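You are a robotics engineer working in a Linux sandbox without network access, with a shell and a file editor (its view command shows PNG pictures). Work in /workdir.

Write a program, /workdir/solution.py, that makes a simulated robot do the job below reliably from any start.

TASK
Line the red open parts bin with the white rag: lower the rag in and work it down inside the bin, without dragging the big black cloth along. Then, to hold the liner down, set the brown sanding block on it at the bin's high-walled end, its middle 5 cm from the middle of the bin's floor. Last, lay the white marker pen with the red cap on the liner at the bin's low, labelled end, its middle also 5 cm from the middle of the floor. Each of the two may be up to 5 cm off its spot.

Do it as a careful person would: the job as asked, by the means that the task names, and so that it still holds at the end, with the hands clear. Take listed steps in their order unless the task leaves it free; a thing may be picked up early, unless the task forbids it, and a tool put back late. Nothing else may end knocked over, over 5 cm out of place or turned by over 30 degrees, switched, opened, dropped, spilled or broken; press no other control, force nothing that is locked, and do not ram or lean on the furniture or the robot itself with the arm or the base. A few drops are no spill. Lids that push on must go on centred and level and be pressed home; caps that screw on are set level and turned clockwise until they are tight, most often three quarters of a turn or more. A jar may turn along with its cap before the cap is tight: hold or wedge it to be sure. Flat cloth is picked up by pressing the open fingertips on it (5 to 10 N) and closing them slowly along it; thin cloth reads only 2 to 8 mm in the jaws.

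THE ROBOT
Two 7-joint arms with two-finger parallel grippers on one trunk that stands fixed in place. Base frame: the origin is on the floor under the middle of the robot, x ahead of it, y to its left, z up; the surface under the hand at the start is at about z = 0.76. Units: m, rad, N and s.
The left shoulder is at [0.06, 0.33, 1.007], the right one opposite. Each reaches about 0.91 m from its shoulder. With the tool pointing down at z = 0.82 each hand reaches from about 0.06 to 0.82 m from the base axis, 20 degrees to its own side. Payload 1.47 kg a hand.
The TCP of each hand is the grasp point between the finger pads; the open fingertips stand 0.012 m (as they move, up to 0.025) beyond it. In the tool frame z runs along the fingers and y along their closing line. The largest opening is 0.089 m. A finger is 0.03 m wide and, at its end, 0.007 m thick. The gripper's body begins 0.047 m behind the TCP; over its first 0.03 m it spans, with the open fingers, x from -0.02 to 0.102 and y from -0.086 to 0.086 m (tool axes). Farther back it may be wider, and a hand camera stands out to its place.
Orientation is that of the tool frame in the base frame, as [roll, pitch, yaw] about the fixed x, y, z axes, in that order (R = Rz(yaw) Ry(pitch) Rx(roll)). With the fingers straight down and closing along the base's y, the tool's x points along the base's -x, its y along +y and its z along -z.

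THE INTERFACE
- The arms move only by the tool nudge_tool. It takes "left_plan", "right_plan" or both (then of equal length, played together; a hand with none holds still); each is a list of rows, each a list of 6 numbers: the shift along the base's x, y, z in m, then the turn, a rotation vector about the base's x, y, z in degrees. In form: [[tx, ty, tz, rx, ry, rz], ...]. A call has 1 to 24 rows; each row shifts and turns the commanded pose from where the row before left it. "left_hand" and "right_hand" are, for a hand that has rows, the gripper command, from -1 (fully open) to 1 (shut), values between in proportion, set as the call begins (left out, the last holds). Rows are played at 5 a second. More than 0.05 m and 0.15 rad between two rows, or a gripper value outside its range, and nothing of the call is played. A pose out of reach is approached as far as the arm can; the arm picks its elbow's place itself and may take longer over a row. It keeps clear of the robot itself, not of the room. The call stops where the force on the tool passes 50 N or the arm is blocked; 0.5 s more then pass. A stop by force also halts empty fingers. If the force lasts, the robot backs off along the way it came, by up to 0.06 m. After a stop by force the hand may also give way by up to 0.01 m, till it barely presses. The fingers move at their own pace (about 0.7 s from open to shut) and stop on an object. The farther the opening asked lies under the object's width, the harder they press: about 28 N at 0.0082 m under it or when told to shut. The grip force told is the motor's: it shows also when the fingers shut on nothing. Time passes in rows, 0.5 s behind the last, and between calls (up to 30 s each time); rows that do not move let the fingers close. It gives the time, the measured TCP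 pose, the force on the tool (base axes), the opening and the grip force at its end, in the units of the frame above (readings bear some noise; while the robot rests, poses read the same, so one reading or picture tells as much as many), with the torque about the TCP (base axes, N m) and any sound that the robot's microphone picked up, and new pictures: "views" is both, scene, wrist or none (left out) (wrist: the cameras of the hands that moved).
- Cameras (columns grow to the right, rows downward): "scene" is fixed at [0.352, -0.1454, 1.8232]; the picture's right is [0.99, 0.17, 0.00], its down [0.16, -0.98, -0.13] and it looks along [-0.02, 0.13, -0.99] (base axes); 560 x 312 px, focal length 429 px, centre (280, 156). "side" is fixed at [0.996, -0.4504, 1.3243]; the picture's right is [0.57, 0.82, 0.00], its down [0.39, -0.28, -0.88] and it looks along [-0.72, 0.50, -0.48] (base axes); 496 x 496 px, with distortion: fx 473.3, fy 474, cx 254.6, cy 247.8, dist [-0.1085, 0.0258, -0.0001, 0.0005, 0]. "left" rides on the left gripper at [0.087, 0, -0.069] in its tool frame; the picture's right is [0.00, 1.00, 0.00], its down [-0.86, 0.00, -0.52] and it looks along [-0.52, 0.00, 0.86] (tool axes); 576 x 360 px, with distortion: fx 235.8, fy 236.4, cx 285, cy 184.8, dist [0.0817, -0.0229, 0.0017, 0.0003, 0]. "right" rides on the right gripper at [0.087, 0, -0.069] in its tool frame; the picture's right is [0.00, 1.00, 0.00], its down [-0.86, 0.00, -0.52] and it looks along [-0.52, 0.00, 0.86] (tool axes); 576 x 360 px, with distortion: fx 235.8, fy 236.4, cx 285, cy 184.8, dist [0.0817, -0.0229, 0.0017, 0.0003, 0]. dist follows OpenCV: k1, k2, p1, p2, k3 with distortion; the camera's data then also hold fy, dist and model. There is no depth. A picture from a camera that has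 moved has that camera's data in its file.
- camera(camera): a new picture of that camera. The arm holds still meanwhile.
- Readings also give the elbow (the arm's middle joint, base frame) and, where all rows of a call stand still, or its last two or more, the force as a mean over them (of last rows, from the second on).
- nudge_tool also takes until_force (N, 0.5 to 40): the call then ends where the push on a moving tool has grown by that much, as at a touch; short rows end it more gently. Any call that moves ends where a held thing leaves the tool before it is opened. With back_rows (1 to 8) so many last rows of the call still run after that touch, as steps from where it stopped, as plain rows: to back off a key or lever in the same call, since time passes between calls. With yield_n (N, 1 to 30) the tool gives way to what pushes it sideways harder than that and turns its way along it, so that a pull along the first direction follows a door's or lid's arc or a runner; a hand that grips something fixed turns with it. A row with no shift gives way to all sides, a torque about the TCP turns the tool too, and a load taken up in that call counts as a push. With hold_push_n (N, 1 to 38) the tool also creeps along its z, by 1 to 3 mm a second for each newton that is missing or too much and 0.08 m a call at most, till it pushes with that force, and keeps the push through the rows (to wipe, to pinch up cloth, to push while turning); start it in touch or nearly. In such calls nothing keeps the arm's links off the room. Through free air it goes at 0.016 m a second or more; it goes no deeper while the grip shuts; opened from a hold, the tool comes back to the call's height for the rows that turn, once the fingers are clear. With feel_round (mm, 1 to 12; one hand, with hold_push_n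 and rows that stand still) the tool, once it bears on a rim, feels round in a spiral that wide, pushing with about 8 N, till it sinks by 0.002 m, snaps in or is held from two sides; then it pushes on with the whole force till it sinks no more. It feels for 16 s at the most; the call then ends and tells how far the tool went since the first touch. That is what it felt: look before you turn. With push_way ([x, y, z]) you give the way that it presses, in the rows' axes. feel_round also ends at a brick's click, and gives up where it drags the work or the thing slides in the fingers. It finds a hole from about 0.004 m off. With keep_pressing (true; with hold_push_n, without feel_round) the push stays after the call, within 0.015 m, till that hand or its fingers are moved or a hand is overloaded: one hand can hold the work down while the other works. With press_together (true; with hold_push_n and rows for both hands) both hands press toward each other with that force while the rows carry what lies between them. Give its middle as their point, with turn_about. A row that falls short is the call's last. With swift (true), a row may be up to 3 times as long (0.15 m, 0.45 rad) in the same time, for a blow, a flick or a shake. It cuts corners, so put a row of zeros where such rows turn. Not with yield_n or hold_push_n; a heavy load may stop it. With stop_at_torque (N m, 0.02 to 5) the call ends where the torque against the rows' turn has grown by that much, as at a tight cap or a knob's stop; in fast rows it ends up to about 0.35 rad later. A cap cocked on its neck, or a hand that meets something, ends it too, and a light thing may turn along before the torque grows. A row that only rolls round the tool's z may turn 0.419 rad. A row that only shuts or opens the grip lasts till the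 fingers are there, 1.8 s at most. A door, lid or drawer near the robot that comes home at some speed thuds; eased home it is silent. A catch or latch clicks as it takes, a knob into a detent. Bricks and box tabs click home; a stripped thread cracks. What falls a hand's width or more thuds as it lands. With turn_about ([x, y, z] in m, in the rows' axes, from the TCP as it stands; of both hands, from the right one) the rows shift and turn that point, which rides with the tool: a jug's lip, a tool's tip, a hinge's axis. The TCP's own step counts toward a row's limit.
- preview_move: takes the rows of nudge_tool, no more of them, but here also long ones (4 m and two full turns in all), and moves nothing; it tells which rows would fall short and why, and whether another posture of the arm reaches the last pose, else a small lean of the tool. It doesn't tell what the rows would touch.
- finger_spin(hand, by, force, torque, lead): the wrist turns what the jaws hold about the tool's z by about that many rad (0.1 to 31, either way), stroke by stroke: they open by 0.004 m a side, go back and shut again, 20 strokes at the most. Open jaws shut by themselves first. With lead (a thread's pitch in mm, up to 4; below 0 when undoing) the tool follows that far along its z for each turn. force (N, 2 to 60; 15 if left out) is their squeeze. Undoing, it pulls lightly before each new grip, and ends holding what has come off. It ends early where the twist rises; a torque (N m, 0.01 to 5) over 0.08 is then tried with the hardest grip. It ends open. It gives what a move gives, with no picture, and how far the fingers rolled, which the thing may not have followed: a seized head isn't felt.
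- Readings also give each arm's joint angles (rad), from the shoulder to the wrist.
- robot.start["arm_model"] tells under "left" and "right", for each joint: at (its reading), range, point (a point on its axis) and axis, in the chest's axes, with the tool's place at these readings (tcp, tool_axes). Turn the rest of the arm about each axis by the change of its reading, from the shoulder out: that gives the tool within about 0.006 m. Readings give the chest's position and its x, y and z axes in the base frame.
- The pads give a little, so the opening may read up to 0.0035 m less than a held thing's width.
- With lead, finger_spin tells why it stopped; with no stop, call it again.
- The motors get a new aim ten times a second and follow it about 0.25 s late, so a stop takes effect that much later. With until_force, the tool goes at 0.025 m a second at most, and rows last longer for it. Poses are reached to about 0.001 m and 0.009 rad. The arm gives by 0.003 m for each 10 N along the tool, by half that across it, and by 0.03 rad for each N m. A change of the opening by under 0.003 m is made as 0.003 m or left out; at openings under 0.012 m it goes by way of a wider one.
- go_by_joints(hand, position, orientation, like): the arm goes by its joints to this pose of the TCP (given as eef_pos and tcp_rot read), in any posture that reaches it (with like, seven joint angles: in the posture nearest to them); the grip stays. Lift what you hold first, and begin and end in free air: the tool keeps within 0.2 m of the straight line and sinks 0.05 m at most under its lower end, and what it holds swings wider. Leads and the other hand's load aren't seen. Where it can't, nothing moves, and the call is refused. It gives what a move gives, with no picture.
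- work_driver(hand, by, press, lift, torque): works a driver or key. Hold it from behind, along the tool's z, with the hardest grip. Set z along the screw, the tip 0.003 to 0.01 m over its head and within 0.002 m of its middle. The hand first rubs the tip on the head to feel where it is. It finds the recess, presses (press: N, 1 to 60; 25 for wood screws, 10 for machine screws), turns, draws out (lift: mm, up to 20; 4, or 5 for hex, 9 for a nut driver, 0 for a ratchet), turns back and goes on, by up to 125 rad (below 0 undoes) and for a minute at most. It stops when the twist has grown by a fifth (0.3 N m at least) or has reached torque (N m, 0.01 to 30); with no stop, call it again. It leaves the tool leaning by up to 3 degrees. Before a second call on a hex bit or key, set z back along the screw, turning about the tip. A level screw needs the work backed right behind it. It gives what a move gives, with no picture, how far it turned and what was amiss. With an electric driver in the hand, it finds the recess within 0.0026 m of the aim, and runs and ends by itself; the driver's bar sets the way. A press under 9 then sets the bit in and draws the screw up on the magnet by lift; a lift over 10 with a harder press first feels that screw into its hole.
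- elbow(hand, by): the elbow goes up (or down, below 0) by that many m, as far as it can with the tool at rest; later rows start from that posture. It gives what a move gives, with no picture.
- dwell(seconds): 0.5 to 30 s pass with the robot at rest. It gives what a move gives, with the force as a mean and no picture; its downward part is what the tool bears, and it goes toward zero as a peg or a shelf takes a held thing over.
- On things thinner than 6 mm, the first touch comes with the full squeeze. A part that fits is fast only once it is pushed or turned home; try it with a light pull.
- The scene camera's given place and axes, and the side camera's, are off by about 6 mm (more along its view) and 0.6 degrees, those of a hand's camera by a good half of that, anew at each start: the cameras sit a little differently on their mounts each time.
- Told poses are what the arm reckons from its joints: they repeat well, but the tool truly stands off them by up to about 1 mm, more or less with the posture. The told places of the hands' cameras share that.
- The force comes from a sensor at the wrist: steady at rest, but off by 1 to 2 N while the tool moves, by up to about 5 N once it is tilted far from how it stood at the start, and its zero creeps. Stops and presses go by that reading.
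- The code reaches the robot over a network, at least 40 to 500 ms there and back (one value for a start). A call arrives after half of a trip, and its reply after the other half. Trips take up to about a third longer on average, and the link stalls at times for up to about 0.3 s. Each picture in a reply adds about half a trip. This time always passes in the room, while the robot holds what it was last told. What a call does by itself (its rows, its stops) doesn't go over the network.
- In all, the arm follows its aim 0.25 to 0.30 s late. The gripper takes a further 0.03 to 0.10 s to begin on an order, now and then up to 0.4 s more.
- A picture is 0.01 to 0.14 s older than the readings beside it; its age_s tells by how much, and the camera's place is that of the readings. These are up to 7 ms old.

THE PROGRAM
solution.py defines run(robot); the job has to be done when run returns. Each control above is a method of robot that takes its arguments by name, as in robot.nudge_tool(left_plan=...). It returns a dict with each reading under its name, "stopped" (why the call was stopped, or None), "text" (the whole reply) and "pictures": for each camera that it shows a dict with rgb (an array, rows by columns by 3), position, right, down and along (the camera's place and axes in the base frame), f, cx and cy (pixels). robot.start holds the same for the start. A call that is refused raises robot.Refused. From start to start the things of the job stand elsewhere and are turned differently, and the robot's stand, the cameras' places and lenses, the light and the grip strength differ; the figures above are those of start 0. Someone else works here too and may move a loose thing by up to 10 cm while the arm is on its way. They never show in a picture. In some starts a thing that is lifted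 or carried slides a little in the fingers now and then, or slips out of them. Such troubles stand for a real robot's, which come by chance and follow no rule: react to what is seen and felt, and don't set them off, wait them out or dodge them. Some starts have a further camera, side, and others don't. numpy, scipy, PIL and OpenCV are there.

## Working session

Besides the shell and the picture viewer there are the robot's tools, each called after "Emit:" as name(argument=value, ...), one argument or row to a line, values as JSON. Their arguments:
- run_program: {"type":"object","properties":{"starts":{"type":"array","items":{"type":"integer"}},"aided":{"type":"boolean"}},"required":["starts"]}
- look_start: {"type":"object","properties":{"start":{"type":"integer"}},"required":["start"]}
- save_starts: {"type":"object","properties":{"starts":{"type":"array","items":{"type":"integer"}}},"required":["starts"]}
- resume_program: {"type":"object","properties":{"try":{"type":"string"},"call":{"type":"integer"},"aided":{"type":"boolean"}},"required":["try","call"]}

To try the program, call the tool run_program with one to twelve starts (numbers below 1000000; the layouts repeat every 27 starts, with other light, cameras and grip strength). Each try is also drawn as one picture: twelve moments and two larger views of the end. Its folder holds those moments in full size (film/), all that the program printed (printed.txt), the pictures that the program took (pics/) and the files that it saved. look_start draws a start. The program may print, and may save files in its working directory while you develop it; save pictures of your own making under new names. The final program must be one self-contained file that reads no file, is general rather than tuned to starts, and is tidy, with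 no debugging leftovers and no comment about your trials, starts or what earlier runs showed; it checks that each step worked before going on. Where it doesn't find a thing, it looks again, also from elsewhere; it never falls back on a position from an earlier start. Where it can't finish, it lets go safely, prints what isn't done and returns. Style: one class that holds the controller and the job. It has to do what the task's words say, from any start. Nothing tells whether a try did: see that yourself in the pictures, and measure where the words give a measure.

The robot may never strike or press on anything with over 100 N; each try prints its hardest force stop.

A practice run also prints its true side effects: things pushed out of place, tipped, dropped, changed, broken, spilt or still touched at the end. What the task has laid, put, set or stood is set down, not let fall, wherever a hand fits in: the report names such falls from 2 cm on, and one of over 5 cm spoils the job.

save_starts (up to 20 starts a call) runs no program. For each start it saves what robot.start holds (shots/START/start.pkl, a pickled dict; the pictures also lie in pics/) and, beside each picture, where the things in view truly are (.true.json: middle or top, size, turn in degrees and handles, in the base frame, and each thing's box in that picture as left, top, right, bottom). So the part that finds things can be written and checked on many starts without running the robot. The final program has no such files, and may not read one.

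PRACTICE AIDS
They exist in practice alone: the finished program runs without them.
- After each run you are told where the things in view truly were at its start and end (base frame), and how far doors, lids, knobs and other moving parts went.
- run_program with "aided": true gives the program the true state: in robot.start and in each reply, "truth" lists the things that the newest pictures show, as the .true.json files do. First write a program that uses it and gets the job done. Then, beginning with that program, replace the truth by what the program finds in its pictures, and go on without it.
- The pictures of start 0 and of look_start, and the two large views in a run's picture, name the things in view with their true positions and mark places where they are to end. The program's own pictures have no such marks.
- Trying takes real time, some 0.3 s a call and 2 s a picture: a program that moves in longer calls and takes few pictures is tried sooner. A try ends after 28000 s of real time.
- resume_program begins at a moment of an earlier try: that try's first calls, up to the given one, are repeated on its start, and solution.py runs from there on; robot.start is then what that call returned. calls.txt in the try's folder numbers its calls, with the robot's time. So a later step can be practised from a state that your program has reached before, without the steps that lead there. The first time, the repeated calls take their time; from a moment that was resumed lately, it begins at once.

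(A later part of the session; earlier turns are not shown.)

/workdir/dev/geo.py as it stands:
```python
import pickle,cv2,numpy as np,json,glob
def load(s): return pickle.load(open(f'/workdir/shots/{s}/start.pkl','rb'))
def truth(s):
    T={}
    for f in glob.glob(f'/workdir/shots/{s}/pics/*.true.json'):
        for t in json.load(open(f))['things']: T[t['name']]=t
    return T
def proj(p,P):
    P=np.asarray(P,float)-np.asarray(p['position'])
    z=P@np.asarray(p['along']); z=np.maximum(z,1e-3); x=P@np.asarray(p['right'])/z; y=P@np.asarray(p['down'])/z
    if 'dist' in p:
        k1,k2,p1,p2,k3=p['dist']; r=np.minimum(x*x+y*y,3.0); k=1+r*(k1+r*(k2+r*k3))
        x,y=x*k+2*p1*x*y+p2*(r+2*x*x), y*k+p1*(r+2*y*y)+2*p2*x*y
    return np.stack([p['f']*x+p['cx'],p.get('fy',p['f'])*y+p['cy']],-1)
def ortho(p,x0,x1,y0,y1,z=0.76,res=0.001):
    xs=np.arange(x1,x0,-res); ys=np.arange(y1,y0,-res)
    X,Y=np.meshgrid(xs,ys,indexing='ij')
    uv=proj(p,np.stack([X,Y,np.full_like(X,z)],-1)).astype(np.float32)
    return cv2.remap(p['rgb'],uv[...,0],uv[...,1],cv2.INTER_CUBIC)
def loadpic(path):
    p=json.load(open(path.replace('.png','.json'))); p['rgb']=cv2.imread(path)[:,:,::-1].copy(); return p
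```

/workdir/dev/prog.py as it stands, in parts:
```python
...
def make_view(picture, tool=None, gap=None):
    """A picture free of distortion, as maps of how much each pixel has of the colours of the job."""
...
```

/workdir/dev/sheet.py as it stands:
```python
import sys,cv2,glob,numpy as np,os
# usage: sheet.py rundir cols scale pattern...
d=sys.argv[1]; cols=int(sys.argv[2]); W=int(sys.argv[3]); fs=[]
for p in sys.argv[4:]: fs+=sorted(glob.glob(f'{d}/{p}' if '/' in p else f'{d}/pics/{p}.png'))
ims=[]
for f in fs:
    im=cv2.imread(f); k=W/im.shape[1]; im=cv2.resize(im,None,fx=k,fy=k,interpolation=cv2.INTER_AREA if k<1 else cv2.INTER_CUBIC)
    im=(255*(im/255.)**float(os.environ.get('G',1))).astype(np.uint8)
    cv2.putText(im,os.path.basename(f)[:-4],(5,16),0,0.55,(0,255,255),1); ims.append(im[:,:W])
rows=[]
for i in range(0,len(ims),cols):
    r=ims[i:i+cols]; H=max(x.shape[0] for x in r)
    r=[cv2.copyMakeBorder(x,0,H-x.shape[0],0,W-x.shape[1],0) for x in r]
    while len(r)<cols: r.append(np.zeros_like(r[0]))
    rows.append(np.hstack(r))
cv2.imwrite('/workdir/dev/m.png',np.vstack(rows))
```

```bash
cd /workdir; wc -l dev/prog.py; ls -la --time-style=full-iso runs/015_start*/ | grep -E "log|film.png"; cut -c1-250 runs/015_start2/log.txt
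```

```text
688 dev/prog.py
-rw-r--r--  1 agent agent 1497062 1970-01-01 00:00:00.000000000 +0000 film.png
-rw-r--r--  1 agent agent    7112 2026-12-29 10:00:34.965200864 +0000 log.txt
-rw-r--r--  1 agent agent 1457219 1970-01-01 00:00:00.000000000 +0000 film.png
-rw-r--r--  1 agent agent   11478 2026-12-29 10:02:31.089195649 +0000 log.txt
-rw-r--r--  1 agent agent 1599031 1970-01-01 00:00:00.000000000 +0000 film.png
-rw-r--r--  1 agent agent   14300 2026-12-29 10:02:35.181195465 +0000 log.txt
#1 camera right
  spot red bin (array([0.417, 0.059, 0.76 ]), 'err [ 3.2 -7.   0. ] 0.4 tilt 0', array([1.  , 0.95, 0.01]))
#3 t=6.1 l rows=24 {} [0.3234, 0.4924, 1.1274] F [0.0, -0.2, 0.3] gap 0.0888 J7 -0.557 
#4 t=7.4 l rows=3 {} [0.3204, 0.5207, 1.1212] F [0.3, -0.4, -0.2] gap 0.0888 J7 -0.389 
#5 t=9.8 r rows=8 {'right_hand': -1.0} [0.4814, 0.0451, 1.0361] F [0.0, -0.1, 0.3] gap 0.0888 J7 -2.386 
#6 camera right
  spot red bin (array([0.417, 0.057, 0.76 ]), 'err [ 3.1 -8.7  0. ] 0.4 tilt 0', array([1.  , 0.97, 0.06]))
#8 t=16.0 r rows=24 {'right_hand': -1.0} [0.5642, -0.0496, 1.0862] F [-0.1, 0.3, 0.0] gap 0.0888 J7 0.89 
#9 camera right
#10 camera right
  spot sanding block None
#11 camera scene
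  spot sanding block (array([ 0.445, -0.183,  0.76 ]), 'err [-11.2   9.6   0. ] 0.6 tilt 0', array([1.  , 0.69, 0.01]))
#13 t=19.4 r rows=7 {'right_hand': -1.0} [0.3789, -0.174, 1.0349] F [0.0, 0.0, -0.4] gap 0.0888 J7 1.035 
#14 camera right
  spot sanding block (array([ 0.452, -0.189,  0.76 ]), 'err [-4.4  4.3  0. ] -0.2 tilt 0', array([1.  , 0.96, 0.  ]))
  spot red bin (array([0.414, 0.066, 0.76 ]), 'err [ 0.2 -0.1  0. ] -178.9 tilt 0', array([0.75, 0.96, 0.01]))
  best 12 (0.0322, array([ 7., 20.,  0.]), -13, array([ 0.404,  0.192, -0.737]))
#16 t=21.9 r rows=5 {'right_hand': -0.9347581552305959} [0.4701, -0.186, 0.9505] F [0.1, 0.0, -0.1] gap 0.086 J7 0.627 
#17 t=22.8 r rows=1 {'until_force': 5} [0.4701, -0.1858, 0.9496] F [0.3, 0.3, 0.3] gap 0.086 J7 0.628 
#18 camera right
  spot sanding block (array([ 0.454, -0.19 ,  0.76 ]), 'err [-2.4  3.   0. ] -1.4 tilt 0', array([1.  , 0.94, 0.  ]))
  best 12 (0.0322, array([ 6., 20.,  0.]), -13, array([ 0.404,  0.192, -0.737]))
#20 t=27.9 r rows=20 {'until_force': 5} [0.4719, -0.1884, 0.8499] F [-0.2, -0.1, -0.1] gap 0.086 J7 0.621 
#21 camera right
  spot sanding block (array([ 0.452, -0.189,  0.76 ]), 'err [-4.   3.9  0. ] 0.8 tilt 0', array([1.  , 0.88, 0.  ]))
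  best 12 (0.0322, array([ 8., 20.,  0.]), -11, array([ 0.404,  0.192, -0.737]))
#23 t=29.4 r rows=2 {'right_hand': -0.9347581552305959} [0.4695, -0.1867, 0.85] F [-0.3, 0.0, 0.0] gap 0.086 J7 0.592 
#24 t=32.5 r rows=12 {'until_force': 4} [0.469, -0.1866, 0.7907] F [0.1, -0.4, -0.1] gap 0.086 J7 0.328 
#25 t=34.4 r rows=2 {'right_hand': 1.0} [0.469, -0.1867, 0.7909] F [-0.1, 0.2, 0.4] gap 0.0624 J7 0.337 
  truth sanding block [0.455, -0.189, 0.775] 8.0 -> [0.455, -0.189, 0.931] 8.0 5
#26 t=36.9 r rows=9 {} [0.4692, -0.1866, 0.9504] F [-0.3, -0.2, -0.8] gap 0.062 J7 0.644 
  best 172 (np.float64(0.005), array([-60.,  20.,   0.]), -104, array([-0.004,  0.04 ,  0.007]))
  truth sanding block [0.455, -0.189, 0.931] 8.0 -> [0.408, 0.023, 0.932] -60.0 4
#28 t=40.0 r rows=10 {} [0.415, 0.0104, 0.9506] F [0.2, -0.2, -0.7] gap 0.062 J7 2.044 
#29 camera right
  spot red bin (array([0.414, 0.068, 0.76 ]), 'err [-0.2  2.5  0. ] 0.5 tilt 0', array([0.82, 0.87, 0.02]))
  in_fingers err [-2.1  3.1  2.5] 0.2 tilt 4 -> err [ -0.5   6.4 -13.5] -0.2 tilt 4
  best 197 (np.float64(0.0071), array([21., 20.,  0.]), -28, array([0.   , 0.035, 0.007]))
  truth sanding block [0.408, 0.023, 0.932] -60.0 -> [0.432, 0.102, 0.93] 21.0 5
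#31 t=44.2 r rows=12 {} [0.4448, 0.1066, 0.9489] F [0.0, -0.4, -0.8] gap 0.062 J7 0.693 
  best 197 (np.float64(0.0071), array([21., 20.,  0.]), -28, array([0.   , 0.035, 0.007]))
#33 t=45.6 r rows=2 {} [0.4445, 0.1052, 0.9497] F [0.2, -0.1, -0.7] gap 0.062 J7 0.682 
#34 camera right
  spot red bin (array([0.409, 0.066, 0.76 ]), 'err [-5.3 -0.2  0. ] 0.4 tilt 0', array([0.77, 0.9 , 0.06]))
  in_fingers err [ -6.4   1.  -13.4] -0.6 tilt 4 -> err [ -6.6   1.6 -13.9] -0.6 tilt 4
  best 216 (np.float64(0.0067), array([21., 20.,  0.]), -28, array([0.   , 0.035, 0.007]))
#36 t=47.5 r rows=2 {} [0.4386, 0.1035, 0.9507] F [0.1, -0.1, -0.6] gap 0.062 J7 0.695 
  truth sanding block [0.425, 0.098, 0.932] 21.0 -> [0.426, 0.098, 0.815] 21.0 4
#37 t=53.0 r rows=24 {'until_force': 3.5} [0.4395, 0.1033, 0.8335] F [0.1, -0.1, -0.5] gap 0.062 J7 0.75 
  truth sanding block [0.426, 0.098, 0.815] 21.0 -> [0.426, 0.099, 0.783] 21.0 4
#38 t=55.4 r rows=7 {'until_force': 3.5} [0.4394, 0.1032, 0.8017] F [-0.2, -0.6, 0.4] gap 0.062 J7 0.771 stopped in row 7 (right hand): the force on the tool changed by as much as was asked; the 
#39 t=56.6 r rows=2 {'right_hand': -0.5523059617547807} [0.4393, 0.1032, 0.8017] F [0.0, -0.1, 0.0] gap 0.0688 J7 0.771 
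#40 t=59.5 r rows=11 {} [0.4391, 0.1037, 0.9502] F [0.0, 0.0, -0.2] gap 0.0688 J7 0.684 
#42 t=61.0 r rows=3 {'right_hand': -1.0} [0.3647, 0.0883, 0.9659] F [0.2, -0.1, -0.2] gap 0.0888 J7 0.813 
#43 camera right
  spot red bin (array([0.406, 0.065, 0.76 ]), 'err [-8.3 -1.4 -1. ] -0.1 tilt 0', array([0.94, 0.93, 0.06]))
  spot sanding block (array([0.414, 0.101, 0.767]), 'err [-8.9  3.1  3. ] 0.9 tilt 0', array([1.  , 0.82, 0.  ]))
#44 camera left
  spot marker pen (array([0.45 , 0.302, 0.76 ]), 'err [4.1 1.6 0. ] 0.8 tilt 0', array([1.  , 0.81, 0.04]))
#46 t=66.6 r rows=17 {} [0.32, -0.5191, 1.1192] F [0.2, 0.2, -0.2] gap 0.0888 J7 0.101 
#47 t=68.7 l rows=7 {'left_hand': -1.0} [0.4, 0.3433, 1.0358] F [0.6, -0.2, 0.0] gap 0.0888 J7 -0.702 
#48 camera left
  spot marker pen (array([0.449, 0.301, 0.76 ]), 'err [2.8 0.6 0. ] 0.6 tilt 0', array([1.  , 0.84, 0.03]))
  spot red bin None
  best 12 (0.025, array([-92.,  20.,   0.]), -86, array([-0.386, -0.194, -0.733]))
#50 t=72.0 l rows=8 {'left_hand': -0.12485939257592804} [0.4487, 0.2898, 0.9497] F [0.2, 0.0, 0.0] gap 0.05 J7 -1.637 
#51 t=72.9 l rows=1 {'until_force': 5} [0.4483, 0.2887, 0.9496] F [-0.2, -0.2, 0.0] gap 0.05 J7 -1.642 
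#52 camera left
  spot marker pen (array([0.449, 0.302, 0.76 ]), 'err [2.8 1.7 0. ] -0.2 tilt 0', array([1.  , 0.82, 0.03]))
  best 12 (0.025, array([-93.,  20.,   0.]), -87, array([-0.386, -0.194, -0.733]))
#54 t=78.2 l rows=20 {'until_force': 5} [0.4484, 0.2914, 0.8499] F [0.3, 0.0, 0.0] gap 0.05 J7 -1.969 
#55 camera left
  spot marker pen (array([0.448, 0.302, 0.76 ]), 'err [2.1 2.4 0. ] 0.6 tilt 0', array([1.  , 0.79, 0.04]))
  best 12 (0.025, array([-92.,  20.,   0.]), -87, array([-0.386, -0.194, -0.733]))
#57 t=79.9 l rows=2 {'left_hand': -0.12485939257592804} [0.4473, 0.2912, 0.85] F [0.0, -0.3, 0.1] gap 0.05 J7 -1.955 
#58 t=83.0 l rows=12 {'until_force': 4} [0.4473, 0.2905, 0.7917] F [0.1, -0.1, 0.1] gap 0.05 J7 -2.293 
#59 t=84.5 l rows=2 {'left_hand': 1.0} [0.4477, 0.2912, 0.7925] F [1.0, 0.5, 2.9] gap 0.0168 J7 -2.292 
  truth marker pen [0.446, 0.299, 0.769] -91.0 -> [0.446, 0.299, 0.927] -91.0 4
#60 t=87.0 l rows=9 {} [0.4469, 0.2911, 0.9501] F [0.4, -0.1, -0.1] gap 0.0168 J7 -1.62 
  best 74 (np.float64(0.0074), array([25., 20.,  0.]), 67, array([ 0.008, -0.05 ,  0.007]))
  truth marker pen [0.446, 0.299, 0.927] -91.0 -> [0.401, 0.014, 0.926] 25.0 4
#62 t=91.2 l rows=16 {} [0.4084, 0.0192, 0.949] F [0.4, -0.3, -0.4] gap 0.0168 J7 1.517 
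#63 camera left
  spot red bin (array([0.414, 0.069, 0.76 ]), 'err [-0.1  2.6 -1. ] 1.0 tilt 0', array([0.85, 0.97, 0.13]))
  in_fingers err [-3.   0.4 -1. ] -0.1 tilt 4 -> err [11.8 11.1 45.5] -3.9 tilt 4
  best 0 None
```

```bash
cd /workdir; grep -v "^#.*camera" runs/015_start5/log.txt | cut -c1-230 | head -70; echo ......; cut -c1-230 runs/015_start26/log.txt | grep -v "^#.*camera" | sed -n 30,90p
```

```text
  spot red bin (array([ 0.379, -0.05 ,  0.76 ]), 'err [-3.2 -0.1  0. ] -0.5 tilt 0', array([1.  , 0.99, 0.06]))
#3 t=6.0 l rows=24 {} [0.3207, 0.505, 1.1199] F [-0.1, -0.3, -0.1] gap 0.0887 J7 -0.564 
#4 t=7.1 l rows=2 {} [0.319, 0.5208, 1.1197] F [-0.2, -0.4, -0.3] gap 0.0887 J7 -0.489 
#5 t=9.1 r rows=6 {'right_hand': -1.0} [0.4409, -0.0711, 1.0348] F [-0.7, -0.9, -0.8] gap 0.0887 J7 -2.463 
  spot red bin (array([ 0.38 , -0.049,  0.76 ]), 'err [-1.9  1.5  0. ] -0.6 tilt 0', array([0.98, 1.  , 0.12]))
#8 t=15.1 r rows=24 {'right_hand': -1.0} [0.5631, -0.0507, 1.0861] F [0.7, 1.8, 0.8] gap 0.0887 J7 0.885 
  spot sanding block (array([ 0.63 , -0.285,  0.76 ]), 'err [ 0.6 -1.7  0. ] 0.3 tilt 0', array([1. , 0.9, 0. ]))
#12 t=17.8 r rows=7 {'right_hand': -1.0} [0.5699, -0.2574, 1.0352] F [0.4, 1.0, 0.2] gap 0.0887 J7 0.815 
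  spot sanding block (array([ 0.628, -0.286,  0.76 ]), 'err [-1.2 -3.   0. ] -0.7 tilt 0', array([1.  , 0.97, 0.  ]))
  spot red bin None
  best 1 (np.float64(0.0158), array([156.,  20.,   8.]), 151, array([ 0.07 , -0.405, -0.737]))
#15 t=23.9 r rows=24 {'right_hand': -0.7097862767154104} [0.613, -0.2764, 0.9495] F [-0.3, -0.6, -0.3] gap 0.076 J7 -2.8 
#16 t=24.7 r rows=1 {'right_hand': -0.7097862767154104} [0.6129, -0.2766, 0.9496] F [-0.4, -0.7, -0.4] gap 0.076 J7 -2.798 
#17 t=25.6 r rows=1 {'until_force': 5} [0.6128, -0.2765, 0.9494] F [-0.5, -0.4, -0.6] gap 0.076 J7 -2.806 
  spot sanding block (array([ 0.629, -0.282,  0.76 ]), 'err [-0.2  0.8  0. ] 0.1 tilt 0', array([1.  , 0.96, 0.  ]))
  best 2 (np.float64(0.0193), array([157.,  20.,   8.]), 151, array([ 0.07 , -0.405, -0.737]))
#20 t=30.6 r rows=20 {'until_force': 5} [0.6131, -0.2721, 0.8506] F [-0.5, -0.3, -0.7] gap 0.076 J7 -2.838 
  spot sanding block (array([ 0.63 , -0.283,  0.76 ]), 'err [1.3 0.4 0. ] 0.1 tilt 0', array([1.  , 0.94, 0.  ]))
  best 2 (np.float64(0.0189), array([157.,  20.,   8.]), 151, array([ 0.07 , -0.405, -0.737]))
#23 t=31.9 r rows=2 {'right_hand': -0.7097862767154104} [0.6141, -0.2732, 0.8502] F [-0.7, -0.2, -0.7] gap 0.076 J7 -2.838 
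#24 t=34.8 r rows=11 {'until_force': 4} [0.6154, -0.2738, 0.7958] F [-0.4, -0.4, -0.8] gap 0.076 J7 -2.862 
#25 t=36.7 r rows=2 {'right_hand': 1.0} [0.6156, -0.2736, 0.7968] F [0.0, -0.4, 1.4] gap 0.0639 J7 -2.861 
  truth sanding block [0.63, -0.281, 0.775] -23.0 -> [0.616, -0.273, 0.775] -12.0 0
#26 t=38.5 r rows=9 {} [0.6152, -0.2737, 0.9113] F [-0.7, -0.7, -1.3] gap 0.0 J7 -2.824 stopped in row 7 (right hand): the held thing left the tool; the commanded pose is now the
#27 t=40.2 r rows=2 {'right_hand': -0.7097862767154104} [0.6149, -0.274, 0.911] F [-0.7, -0.3, -0.8] gap 0.0756 J7 -2.824 
#29 t=41.5 r rows=3 {} [0.6146, -0.2736, 0.9509] F [-0.5, -0.3, -0.7] gap 0.0756 J7 -2.806 
#30 t=43.6 r rows=7 {'right_hand': -1.0} [0.6684, -0.3369, 1.0354] F [-0.4, -0.5, -0.4] gap 0.0887 J7 -2.307 
  spot sanding block (array([ 0.615, -0.272,  0.76 ]), 'err [-0.7  0.6  0. ] -0.4 tilt 0', array([1.  , 0.97, 0.  ]))
  spot red bin None
  best 5 (np.float64(0.0258), array([168.,  20.,   8.]), 161, array([ 0.07 , -0.405, -0.737]))
#33 t=46.3 r rows=8 {'right_hand': -0.7097862767154104} [0.5972, -0.2649, 0.9491] F [-0.7, -0.3, -0.4] gap 0.0756 J7 -2.946 
#34 t=47.2 r rows=1 {'until_force': 5} [0.5991, -0.2658, 0.9505] F [-0.9, -0.4, -0.5] gap 0.0756 J7 -2.946 
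  spot sanding block (array([ 0.614, -0.272,  0.76 ]), 'err [-1.6  1.1  0. ] -0.1 tilt 0', array([1.  , 0.96, 0.  ]))
  best 5 (np.float64(0.0183), array([-12.,  20.,  -8.]), -18, array([ 0.07 , -0.405, -0.737]))
#37 t=53.0 r rows=24 {'right_hand': -0.7097862767154104} [0.6306, -0.2737, 0.9506] F [0.6, 1.0, 0.3] gap 0.0756 J7 -0.065 
#38 t=54.0 r rows=2 {'right_hand': -0.7097862767154104} [0.6315, -0.2735, 0.9505] F [0.5, 1.8, 0.2] gap 0.0756 J7 0.063 
#39 t=58.9 r rows=21 {'until_force': 5} [0.6331, -0.2737, 0.8496] F [0.7, 1.4, 0.5] gap 0.0756 J7 0.0 
  spot sanding block (array([ 0.614, -0.276,  0.76 ]), 'err [-1.9 -3.4  0. ] -1.2 tilt 0', array([1.  , 0.95, 0.  ]))
  best 2 (np.float64(0.0221), array([167.,  20.,   8.]), 160, array([ 0.07 , -0.405, -0.737]))
#42 t=61.3 r rows=7 {} [0.6341, -0.2744, 0.9499] F [0.8, 0.8, 0.1] gap 0.0756 J7 0.063 
#43 t=66.8 r rows=24 {'right_hand': -0.7097862767154104} [0.598, -0.2692, 0.9502] F [-0.5, -0.4, -0.6] gap 0.0756 J7 -2.847 
#44 t=67.8 r rows=2 {'right_hand': -0.7097862767154104} [0.596, -0.2693, 0.9499] F [-0.6, -0.3, -0.8] gap 0.0756 J7 -2.934 
#45 t=69.0 r rows=2 {'right_hand': -0.7097862767154104} [0.5973, -0.2681, 0.9493] F [-0.5, 0.2, -0.9] gap 0.0756 J7 -2.957 
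  truth sanding block [0.616, -0.273, 0.775] -12.0 -> [0.618, -0.202, 0.775] -13.0 0
#46 t=74.5 r rows=24 {'until_force': 4} [0.5973, -0.2717, 0.8318] F [-0.5, -0.8, -0.8] gap 0.0756 J7 -2.985 
#47 t=76.6 r rows=7 {'until_force': 4} [0.5977, -0.2722, 0.806] F [-0.6, -0.7, -0.3] gap 0.0756 J7 -2.976 stopped in row 7 (right hand): the force on the tool changed by as much as was asked; the 
#49 t=79.1 r rows=9 {} [0.5969, -0.2717, 0.9506] F [-0.5, -0.7, -0.7] gap 0.0756 J7 -2.941 
#50 t=81.4 r rows=8 {'right_hand': -1.0} [0.6523, -0.3302, 1.0345] F [-0.5, -0.5, -1.2] gap 0.0887 J7 -2.403 
  spot sanding block (array([ 0.62 , -0.198,  0.76 ]), 'err [0.3 0.3 0. ] -0.8 tilt 0', array([1.  , 0.93, 0.  ]))
#53 t=83.6 r rows=4 {'right_hand': -1.0} [0.6626, -0.2461, 1.0342] F [-0.2, -0.2, -0.6] gap 0.0887 J7 -2.278 
  spot sanding block (array([ 0.62 , -0.197,  0.76 ]), 'err [0.2 0.8 0. ] -1.0 tilt 0', array([1.  , 0.97, 0.  ]))
  spot red bin None
  best 12 (0.0322, array([-14.,  20.,   0.]), -27, array([ 0.07 , -0.405, -0.737]))
#56 t=88.8 r rows=20 {'right_hand': -0.9347581552305959} [0.6377, -0.2023, 0.951] F [0.7, 0.6, 0.1] gap 0.0856 J7 0.239 
#57 t=89.7 r rows=1 {'until_force': 5} [0.6375, -0.2017, 0.9497] F [0.5, 1.4, 0.3] gap 0.0856 J7 0.239 
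  spot sanding block (array([ 0.619, -0.201,  0.76 ]), 'err [-0.7 -3.2  0. ] -1.4 tilt 0', array([1.  , 0.95, 0.  ]))
  best 12 (0.0322, array([-14.,  20.,   0.]), -27, array([ 0.07 , -0.405, -0.737]))
#60 t=94.7 r rows=20 {'until_force': 5} [0.6376, -0.2059, 0.8494] F [0.4, 1.0, 0.4] gap 0.0856 J7 0.145 
  spot sanding block (array([ 0.619, -0.201,  0.76 ]), 'err [-1.4 -3.3  0. ] -1.1 tilt 0', array([1.  , 0.94, 0.  ]))
  best 12 (0.0322, array([-14.,  20.,   0.]), -26, array([ 0.07 , -0.405, -0.737]))
#63 t=96.1 r rows=2 {'right_hand': -0.9347581552305959} [0.636, -0.2056, 0.8495] F [0.7, 1.4, 0.6] gap 0.0856 J7 0.147 
#64 t=99.1 r rows=12 {'until_force': 4} [0.6361, -0.2062, 0.791] F [0.3, 1.6, -0.1] gap 0.0856 J7 0.066 
#65 t=100.6 r rows=2 {'right_hand': 1.0} [0.6361, -0.2059, 0.7912] F [0.8, 1.2, 0.4] gap 0.062 J7 0.077 
  truth sanding block [0.619, -0.2, 0.775] -14.0 -> [0.619, -0.2, 0.934] -14.0 0
#66 t=103.0 r rows=9 {} [0.6362, -0.2057, 0.9495] F [0.7, 0.9, -0.5] gap 0.062 J7 0.244 
  best 172 (np.float64(0.005), array([-64.,  20.,   0.]), -98, array([0.004, 0.04 , 0.007]))
  truth sanding block [0.619, -0.2, 0.933] -14.0 -> [0.417, -0.063, 0.934] -63.0 0
#68 t=106.1 r rows=10 {} [0.425, -0.0799, 0.9499] F [0.5, 0.5, -0.4] gap 0.062 J7 1.388 
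  spot red bin (array([ 0.381, -0.053,  0.76 ]), 'err [-0.6 -2.7  0. ] -0.4 tilt 0', array([0.83, 0.95, 0.09]))
  in_fingers err [-0.  -0.7 -0.3] -0.6 tilt 0 -> err [-3.1  0.6 -5.3] -0.6 tilt 0
......
#30 t=47.9 r rows=2 {} [0.3202, 0.0533, 0.9495] F [0.1, -0.1, -0.3] gap 0.0619 J7 2.059 
  spot red bin None
  in_fingers err [-0.9  0.6  0.3] 0.6 tilt 0 -> err [-5.3  2.4 -7.7] 0.2 tilt 0
  best 244 (np.float64(0.0074), array([43., 20.,  0.]), -15, array([0.   , 0.04 , 0.007]))
#33 t=51.7 r rows=12 {} [0.3183, 0.0834, 0.9496] F [0.1, 0.0, -0.5] gap 0.0619 J7 0.386 
  best 244 (np.float64(0.0074), array([43., 20.,  0.]), -15, array([0.   , 0.04 , 0.007]))
#35 t=53.2 r rows=2 {} [0.3172, 0.0834, 0.9495] F [0.1, -0.1, -0.5] gap 0.0619 J7 0.394 
  spot red bin (array([0.304, 0.104, 0.76 ]), 'err [-0.4 -3.1  0. ] -0.4 tilt 0', array([0.9 , 0.97, 0.06]))
  in_fingers err [-3.  -3.4 -7.6] -0.2 tilt 1 -> err [-2.6 -2.3 -9.1] -0.2 tilt 1
  best 229 (np.float64(0.0069), array([43., 20.,  0.]), -19, array([0.   , 0.035, 0.007]))
  truth sanding block [0.305, 0.07, 0.933] -137.0 -> [0.306, 0.141, 0.934] -138.0 0
#38 t=55.8 r rows=4 {} [0.3185, 0.1539, 0.9504] F [0.1, -0.3, -0.4] gap 0.0619 J7 0.538 
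  best 229 (np.float64(0.0069), array([43., 20.,  0.]), -19, array([0.   , 0.035, 0.007]))
#40 t=57.4 r rows=2 {} [0.3195, 0.155, 0.95] F [0.1, -0.2, -0.4] gap 0.0619 J7 0.513 
  spot red bin (array([0.303, 0.106, 0.76 ]), 'err [-0.9 -0.6  0. ] -0.4 tilt 0', array([0.82, 0.95, 0.05]))
  in_fingers err [-2.6 -2.7 -8.5] -0.3 tilt 1 -> err [-3.  -2.2 -9.5] 0.1 tilt 1
  best 229 (np.float64(0.0071), array([43., 20.,  0.]), -19, array([0.   , 0.035, 0.007]))
#43 t=59.4 r rows=2 {} [0.3183, 0.1561, 0.9498] F [0.0, -0.1, -0.4] gap 0.0619 J7 0.543 
  truth sanding block [0.306, 0.143, 0.933] -138.0 -> [0.306, 0.143, 0.816] -138.0 0
#44 t=64.9 r rows=24 {'until_force': 3.5} [0.3183, 0.1563, 0.8328] F [0.1, 0.1, -0.3] gap 0.0619 J7 0.705 
  truth sanding block [0.306, 0.143, 0.816] -138.0 -> [0.306, 0.144, 0.779] -138.0 0
#45 t=67.7 r rows=8 {'until_force': 3.5} [0.3189, 0.1568, 0.7958] F [-0.3, 0.1, 1.6] gap 0.0619 J7 0.777 stopped in row 8 (right hand): the force on the tool changed by as much as was asked; the 
#46 t=69.0 r rows=2 {'right_hand': -0.5500562429696287} [0.3186, 0.1559, 0.7957] F [0.0, 0.0, 0.1] gap 0.0689 J7 0.777 
#47 t=72.1 r rows=12 {} [0.3177, 0.1561, 0.9495] F [0.2, -0.3, -0.1] gap 0.0689 J7 0.536 
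#49 t=73.6 r rows=3 {'right_hand': -1.0} [0.2576, 0.112, 0.9652] F [0.1, 0.1, 0.1] gap 0.0888 J7 0.565 
  spot red bin (array([0.303, 0.105, 0.76 ]), 'err [-1.  -2.1 -1. ] -0.7 tilt 0', array([0.95, 0.96, 0.06]))
  spot sanding block (array([0.303, 0.142, 0.767]), 'err [-3.3 -0.8  3. ] 0.8 tilt 0', array([1.  , 0.83, 0.  ]))
  spot marker pen (array([0.379, 0.345, 0.76 ]), 'err [ 1.1 -3.4  0. ] -0.4 tilt 0', array([1.  , 0.84, 0.07]))
#53 t=79.5 r rows=18 {} [0.3213, -0.5208, 1.1206] F [0.2, 0.1, 0.0] gap 0.0888 J7 0.007 
#54 t=81.4 l rows=6 {'left_hand': -1.0} [0.3246, 0.3802, 1.0349] F [0.2, 0.4, 0.3] gap 0.0888 J7 -0.543 
  spot marker pen (array([0.378, 0.345, 0.76 ]), 'err [-0.3 -3.   0. ] 0.1 tilt 0', array([1.  , 0.85, 0.05]))
  spot red bin (array([0.304, 0.106, 0.76 ]), 'err [-0.4 -0.9 -1. ] -1.5 tilt 0', array([0.68, 0.97, 0.05]))
  best 12 (0.025, array([45., 20.,  0.]), 41, array([-0.323, -0.115, -0.733]))
#57 t=85.2 l rows=11 {'left_hand': -0.12485939257592804} [0.386, 0.3536, 0.9502] F [0.0, 0.2, 0.6] gap 0.05 J7 0.913 
#58 t=86.2 l rows=1 {'until_force': 5} [0.3858, 0.3536, 0.9501] F [-0.1, 0.2, 0.6] gap 0.05 J7 0.911 
  spot marker pen (array([0.379, 0.346, 0.76 ]), 'err [ 1.1 -1.6  0. ] 0.4 tilt 0', array([1.  , 0.85, 0.05]))
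  best 12 (0.025, array([45., 20.,  0.]), 41, array([-0.323, -0.115, -0.733]))
#61 t=91.6 l rows=21 {'until_force': 5} [0.3878, 0.3535, 0.8488] F [-0.2, 0.0, 0.7] gap 0.05 J7 1.08 
  spot marker pen None
#64 t=94.3 l rows=7 {} [0.3878, 0.353, 0.9508] F [-0.3, 0.1, 0.6] gap 0.05 J7 0.916 
#65 t=95.8 l rows=4 {'left_hand': -1.0} [0.332, 0.3011, 1.035] F [-0.1, 0.4, 0.4] gap 0.0888 J7 0.951 
  spot marker pen (array([0.379, 0.347, 0.76 ]), 'err [ 0.7 -1.5  0. ] 0.5 tilt 0', array([1.  , 0.86, 0.04]))
  spot red bin (array([0.306, 0.108, 0.76 ]), 'err [ 1.8  1.4 -1. ] -0.4 tilt 0', array([0.6 , 0.95, 0.04]))
  best 12 (0.025, array([45., 20.,  0.]), 41, array([-0.327, -0.111, -0.733]))
#68 t=98.2 l rows=4 {'left_hand': -0.12485939257592804} [0.3871, 0.355, 0.9507] F [0.0, 0.2, 0.5] gap 0.05 J7 0.918 
#69 t=99.1 l rows=1 {'until_force': 5} [0.3868, 0.3546, 0.9496] F [-0.1, 0.1, 0.6] gap 0.05 J7 0.935 
  spot marker pen (array([0.379, 0.346, 0.76 ]), 'err [ 1.5 -1.5  0. ] 0.7 tilt 0', array([1.  , 0.85, 0.04]))
  best 12 (0.025, array([46., 20.,  0.]), 41, array([-0.327, -0.111, -0.733]))
#72 t=104.5 l rows=20 {'until_force': 5} [0.3864, 0.3541, 0.8498] F [-0.1, 0.1, 0.6] gap 0.05 J7 1.08 
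  spot marker pen (array([0.38 , 0.346, 0.76 ]), 'err [ 1.6 -2.3  0. ] 0.7 tilt 0', array([1.  , 0.81, 0.04]))
  best 12 (0.025, array([46., 20.,  0.]), 42, array([-0.327, -0.111, -0.733]))
#75 t=106.2 l rows=2 {'left_hand': -0.12485939257592804} [0.3876, 0.3545, 0.85] F [-0.2, -0.1, 0.7] gap 0.05 J7 1.091 
#76 t=109.4 l rows=12 {'until_force': 4} [0.3881, 0.354, 0.7924] F [-0.2, 0.0, 0.5] gap 0.05 J7 1.442 
#77 t=110.9 l rows=2 {'left_hand': 1.0} [0.3881, 0.3541, 0.7924] F [-0.4, 0.0, 0.5] gap 0.0168 J7 1.421 
  truth marker pen [0.379, 0.347, 0.769] -135.0 -> [0.379, 0.347, 0.927] -135.0 0
#78 t=113.4 l rows=9 {} [0.3878, 0.3543, 0.9504] F [-0.1, 0.0, 0.2] gap 0.0168 J7 0.918 
  best 49 (np.float64(0.0074), array([43., 20.,  0.]), 88, array([ 0.008, -0.05 ,  0.007]))
  truth marker pen [0.378, 0.347, 0.927] -135.0 -> [0.313, 0.059, 0.926] -138.0 0
#80 t=116.8 l rows=11 {} [0.3218, 0.0659, 0.9497] F [-0.2, 0.2, 0.4] gap 0.0168 J7 1.583 
  spot red bin (array([0.306, 0.107, 0.76 ]), 'err [ 1.8  0.4 -1. ] -0.1 tilt 0', array([0.85, 0.96, 0.13]))
  in_fingers err [ 0.5 -1.  -0.3] 0.7 tilt 0 -> err [ 1.8 -1.   5.2] -0.9 tilt 0
```

```bash
cd /workdir; grep -v "^#.*camera" runs/015_start5/log.txt | cut -c1-200 | sed -n 70,130p | grep -v "^#"; ls runs/015_start5/pics/*.png runs/015_start26/pics/*.png | xargs -n1 basename | tr '\n' ' '; python3 dev/sheet.py runs 5 400 '015_start5/pics/*[1-9]*right.png'
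```

```text
  in_fingers err [-0.  -0.7 -0.3] -0.6 tilt 0 -> err [-3.1  0.6 -5.3] -0.6 tilt 0
  best 206 (np.float64(0.0066), array([31., 20.,  0.]), -6, array([0.   , 0.04 , 0.007]))
  truth sanding block [0.421, -0.059, 0.934] 31.0 -> [0.421, -0.059, 0.813] 31.0 5
  truth sanding block [0.421, -0.059, 0.813] 31.0 -> [0.421, -0.058, 0.784] 31.0 2
  spot red bin (array([ 0.384, -0.052,  0.76 ]), 'err [ 2.5 -2.4 -1. ] -0.2 tilt 0', array([0.94, 0.96, 0.15]))
  spot sanding block None
  spot sanding block (array([ 0.419, -0.06 ,  0.767]), 'err [-0.4 -1.2  3. ] -2.6 tilt 0', array([1.  , 0.79, 0.  ]))
  spot red bin (array([ 0.384, -0.052,  0.76 ]), 'err [ 2.2 -2.2 -1. ] -0.5 tilt 0', array([1.  , 0.97, 0.12]))
  best 3 (np.float64(0.0211), array([28., 20.,  0.]), -8, array([ 0.067, -0.41 , -0.737]))
  spot sanding block (array([ 0.417, -0.061,  0.767]), 'err [-1.6 -1.8  3. ] -1.4 tilt 0', array([1.  , 0.69, 0.  ]))
  best 5 (np.float64(0.0213), array([30., 20.,  0.]), -7, array([ 0.067, -0.41 , -0.737]))
  spot sanding block None
  spot sanding block (array([ 0.419, -0.063,  0.767]), 'err [-0.  -3.5  3. ] 0.1 tilt 0', array([1.  , 0.77, 0.  ]))
  spot red bin (array([ 0.384, -0.052,  0.76 ]), 'err [ 2.1 -1.8 -1. ] -0.0 tilt 0', array([0.99, 0.97, 0.12]))
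  best 6 (np.float64(0.0196), array([31., 20.,  0.]), -5, array([ 0.064, -0.41 , -0.737]))
  spot sanding block (array([ 0.418, -0.062,  0.767]), 'err [-1.3 -3.2  3. ] 1.7 tilt 0', array([1.  , 0.67, 0.  ]))
  best 6 (np.float64(0.0205), array([33., 20.,  0.]), -4, array([ 0.064, -0.41 , -0.737]))
  spot sanding block None
  spot sanding block (array([ 0.418, -0.059,  0.767]), 'err [-1.1  0.4  3. ] 0.5 tilt 0', array([1.  , 0.78, 0.  ]))
  spot red bin (array([ 0.384, -0.052,  0.76 ]), 'err [ 2.2 -1.9 -1. ] -0.3 tilt 0', array([1.  , 0.97, 0.12]))
  best 4 (np.float64(0.0223), array([31., 20.,  0.]), -5, array([ 0.066, -0.41 , -0.737]))
  spot sanding block (array([ 0.418, -0.061,  0.767]), 'err [-1.3 -1.7  3. ] 1.8 tilt 0', array([1.  , 0.71, 0.  ]))
  best 6 (np.float64(0.0222), array([33., 20.,  0.]), -4, array([ 0.066, -0.41 , -0.737]))
  spot sanding block None
  spot sanding block (array([ 0.419, -0.059,  0.767]), 'err [-0.2  0.   3. ] 1.8 tilt 0', array([1.  , 0.79, 0.  ]))
  spot red bin (array([ 0.384, -0.052,  0.76 ]), 'err [ 1.9 -1.6 -1. ] -0.4 tilt 0', array([1.  , 0.97, 0.13]))
  best 6 (np.float64(0.0225), array([33., 20.,  0.]), -4, array([ 0.067, -0.409, -0.737]))
  spot sanding block (array([ 0.419, -0.063,  0.767]), 'err [ 0.4 -4.5  3. ] 0.5 tilt 0', array([1.  , 0.67, 0.  ]))
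  best 6 (np.float64(0.02), array([31., 20., -8.]), -5, array([ 0.067, -0.409, -0.737]))
  spot sanding block None
  spot sanding block (array([ 0.418, -0.061,  0.767]), 'err [-1.  -2.2  3. ] -0.6 tilt 0', array([1.  , 0.77, 0.  ]))
  spot red bin (array([ 0.385, -0.052,  0.76 ]), 'err [ 2.6 -1.9 -1. ] -0.6 tilt 0', array([1.  , 0.97, 0.12]))
  best 6 (np.float64(0.021), array([30., 20.,  0.]), -6, array([ 0.068, -0.41 , -0.737]))
000_left.png 000_right.png 000_scene.png 000_side.png 001_right.png 002_scene.png 008_right.png 013_right.png 014_right.png 017_right.png 022_right.png 026_right.png 037_right.png 043_right.png 049_right.png 060_right.png 061_left.png 066_left.png 071_left.png 075_left.png 079_left.png 084_left.png 088_left.png 098_left.png 109_left.png 112_left.png 113_left.png 114_scene.png 115_side.png 118_left.png 122_left.png 126_right.png 130_right.png 135_left.png 138_left.png 000_left.png 000_right.png 000_scene.png 000_side.png 001_right.png 007_right.png 011_right.png 012_right.png 015_right.png 021_right.png 025_right.png 037_right.png 041_right.png 048_right.png 062_right.png 065_right.png 070_right.png 074_right.png 084_right.png 095_right.png 098_right.png 102_right.png 106_right.png 111_right.png 115_right.png 119_right.png 123_right.png 127_right.png 131_right.png 135_right.png 139_right.png 143_right.png 147_right.png 151_right.png 155_right.png 
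```

View /workdir/dev/m.png

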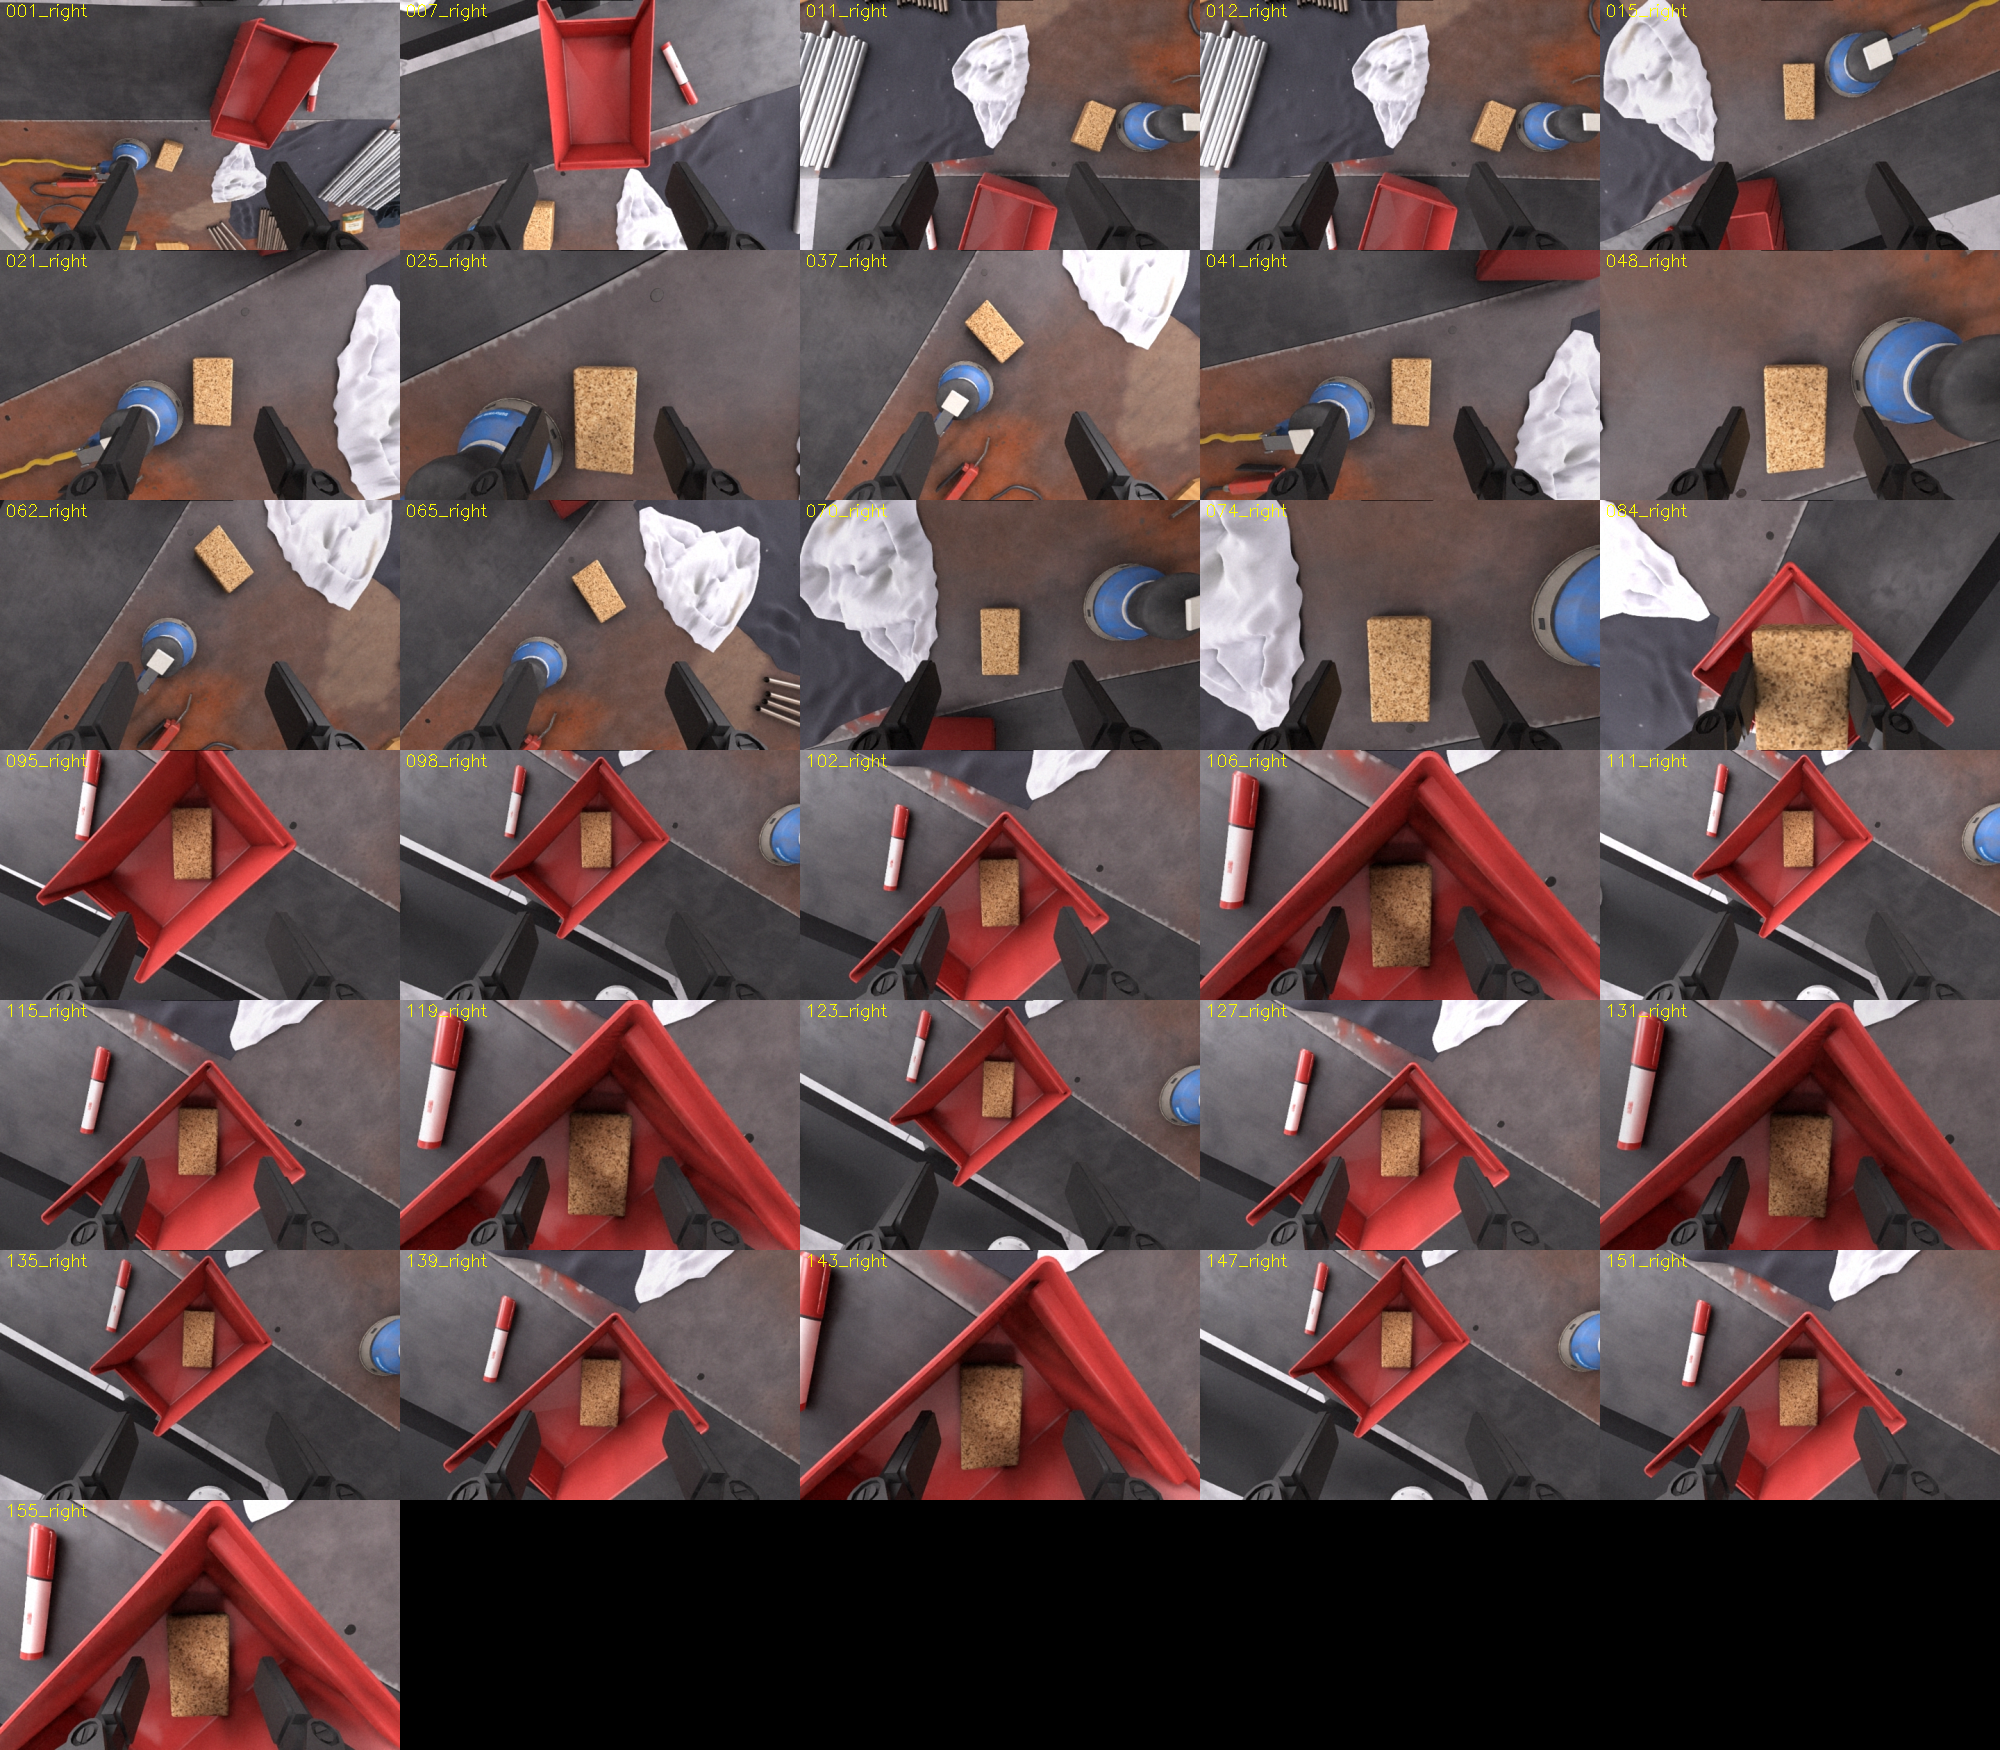

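```bash
cd /workdir; cat > dev/maps.py <<'E'
import sys,glob,os; sys.path.insert(0,'/workdir/dev')
from geo import loadpic
from prog import *
W=int(sys.argv[2]); cols=int(sys.argv[1]); ims=[]
for f in sys.argv[3:]:
    v=make_view(loadpic(f)); m=np.zeros_like(v['rgb'])
    for k,c in (('red',(255,0,0)),('cork',(0,255,0)),('white',(200,200,200)),('blue',(0,0,255))): m+=v[k][...,None]*np.array(c,np.float32)
    im=np.vstack([v['rgb'],m]).clip(0,255).astype(np.uint8)[:,:,::-1]
    im=cv2.resize(im,(W,int(W*720/576)),interpolation=cv2.INTER_AREA); cv2.putText(im,f.split('/')[1][4:]+' '+os.path.basename(f)[:-4],(4,14),0,.45,(0,255,255),1); ims.append(im)
while len(ims)%cols: ims.append(0*ims[0])
cv2.imwrite('/workdir/dev/m.png',np.vstack([np.hstack(ims[i:i+cols]) for i in range(0,len(ims),cols)]))
E
python3 dev/maps.py 4 460 runs/015_start5/pics/{015,095,106,084}_right.png runs/015_start26/pics/{071,098}_left.png runs/011_start1/pics/{140_left,138_left}.png
python3 - <<'E'
import sys; sys.path.insert(0,'dev')
from geo import loadpic
import numpy as np, cv2
for f,pts in (('runs/015_start5/pics/106_right.png',[(290,190),(270,220),(310,250),(290,290),(350,200),(230,220)]),('runs/015_start5/pics/095_right.png',[(275,100),(275,140),(280,170),(300,250)])):
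    im=cv2.blur(loadpic(f)['rgb'],(7,7)).astype(float)
    for x,y in pts:
        r,g,b=im[y,x]; print(im[y,x],round((r-g)/(r+g+20),2),round((g-b)/(g+b+20),2))
E
```

```text
[125.  81.  56.] 0.19 0.16
[127.  84.  58.] 0.19 0.16
[143.  98.  65.] 0.17 0.18
[119.  80.  54.] 0.18 0.17
[114.  40.  39.] 0.43 0.01
[104.  53.  53.] 0.29 0.0
[132.  79.  52.] 0.23 0.18
[180. 122.  83.] 0.18 0.17
[192. 134.  95.] 0.17 0.16
[140.  76.  78.] 0.27 -0.01
```

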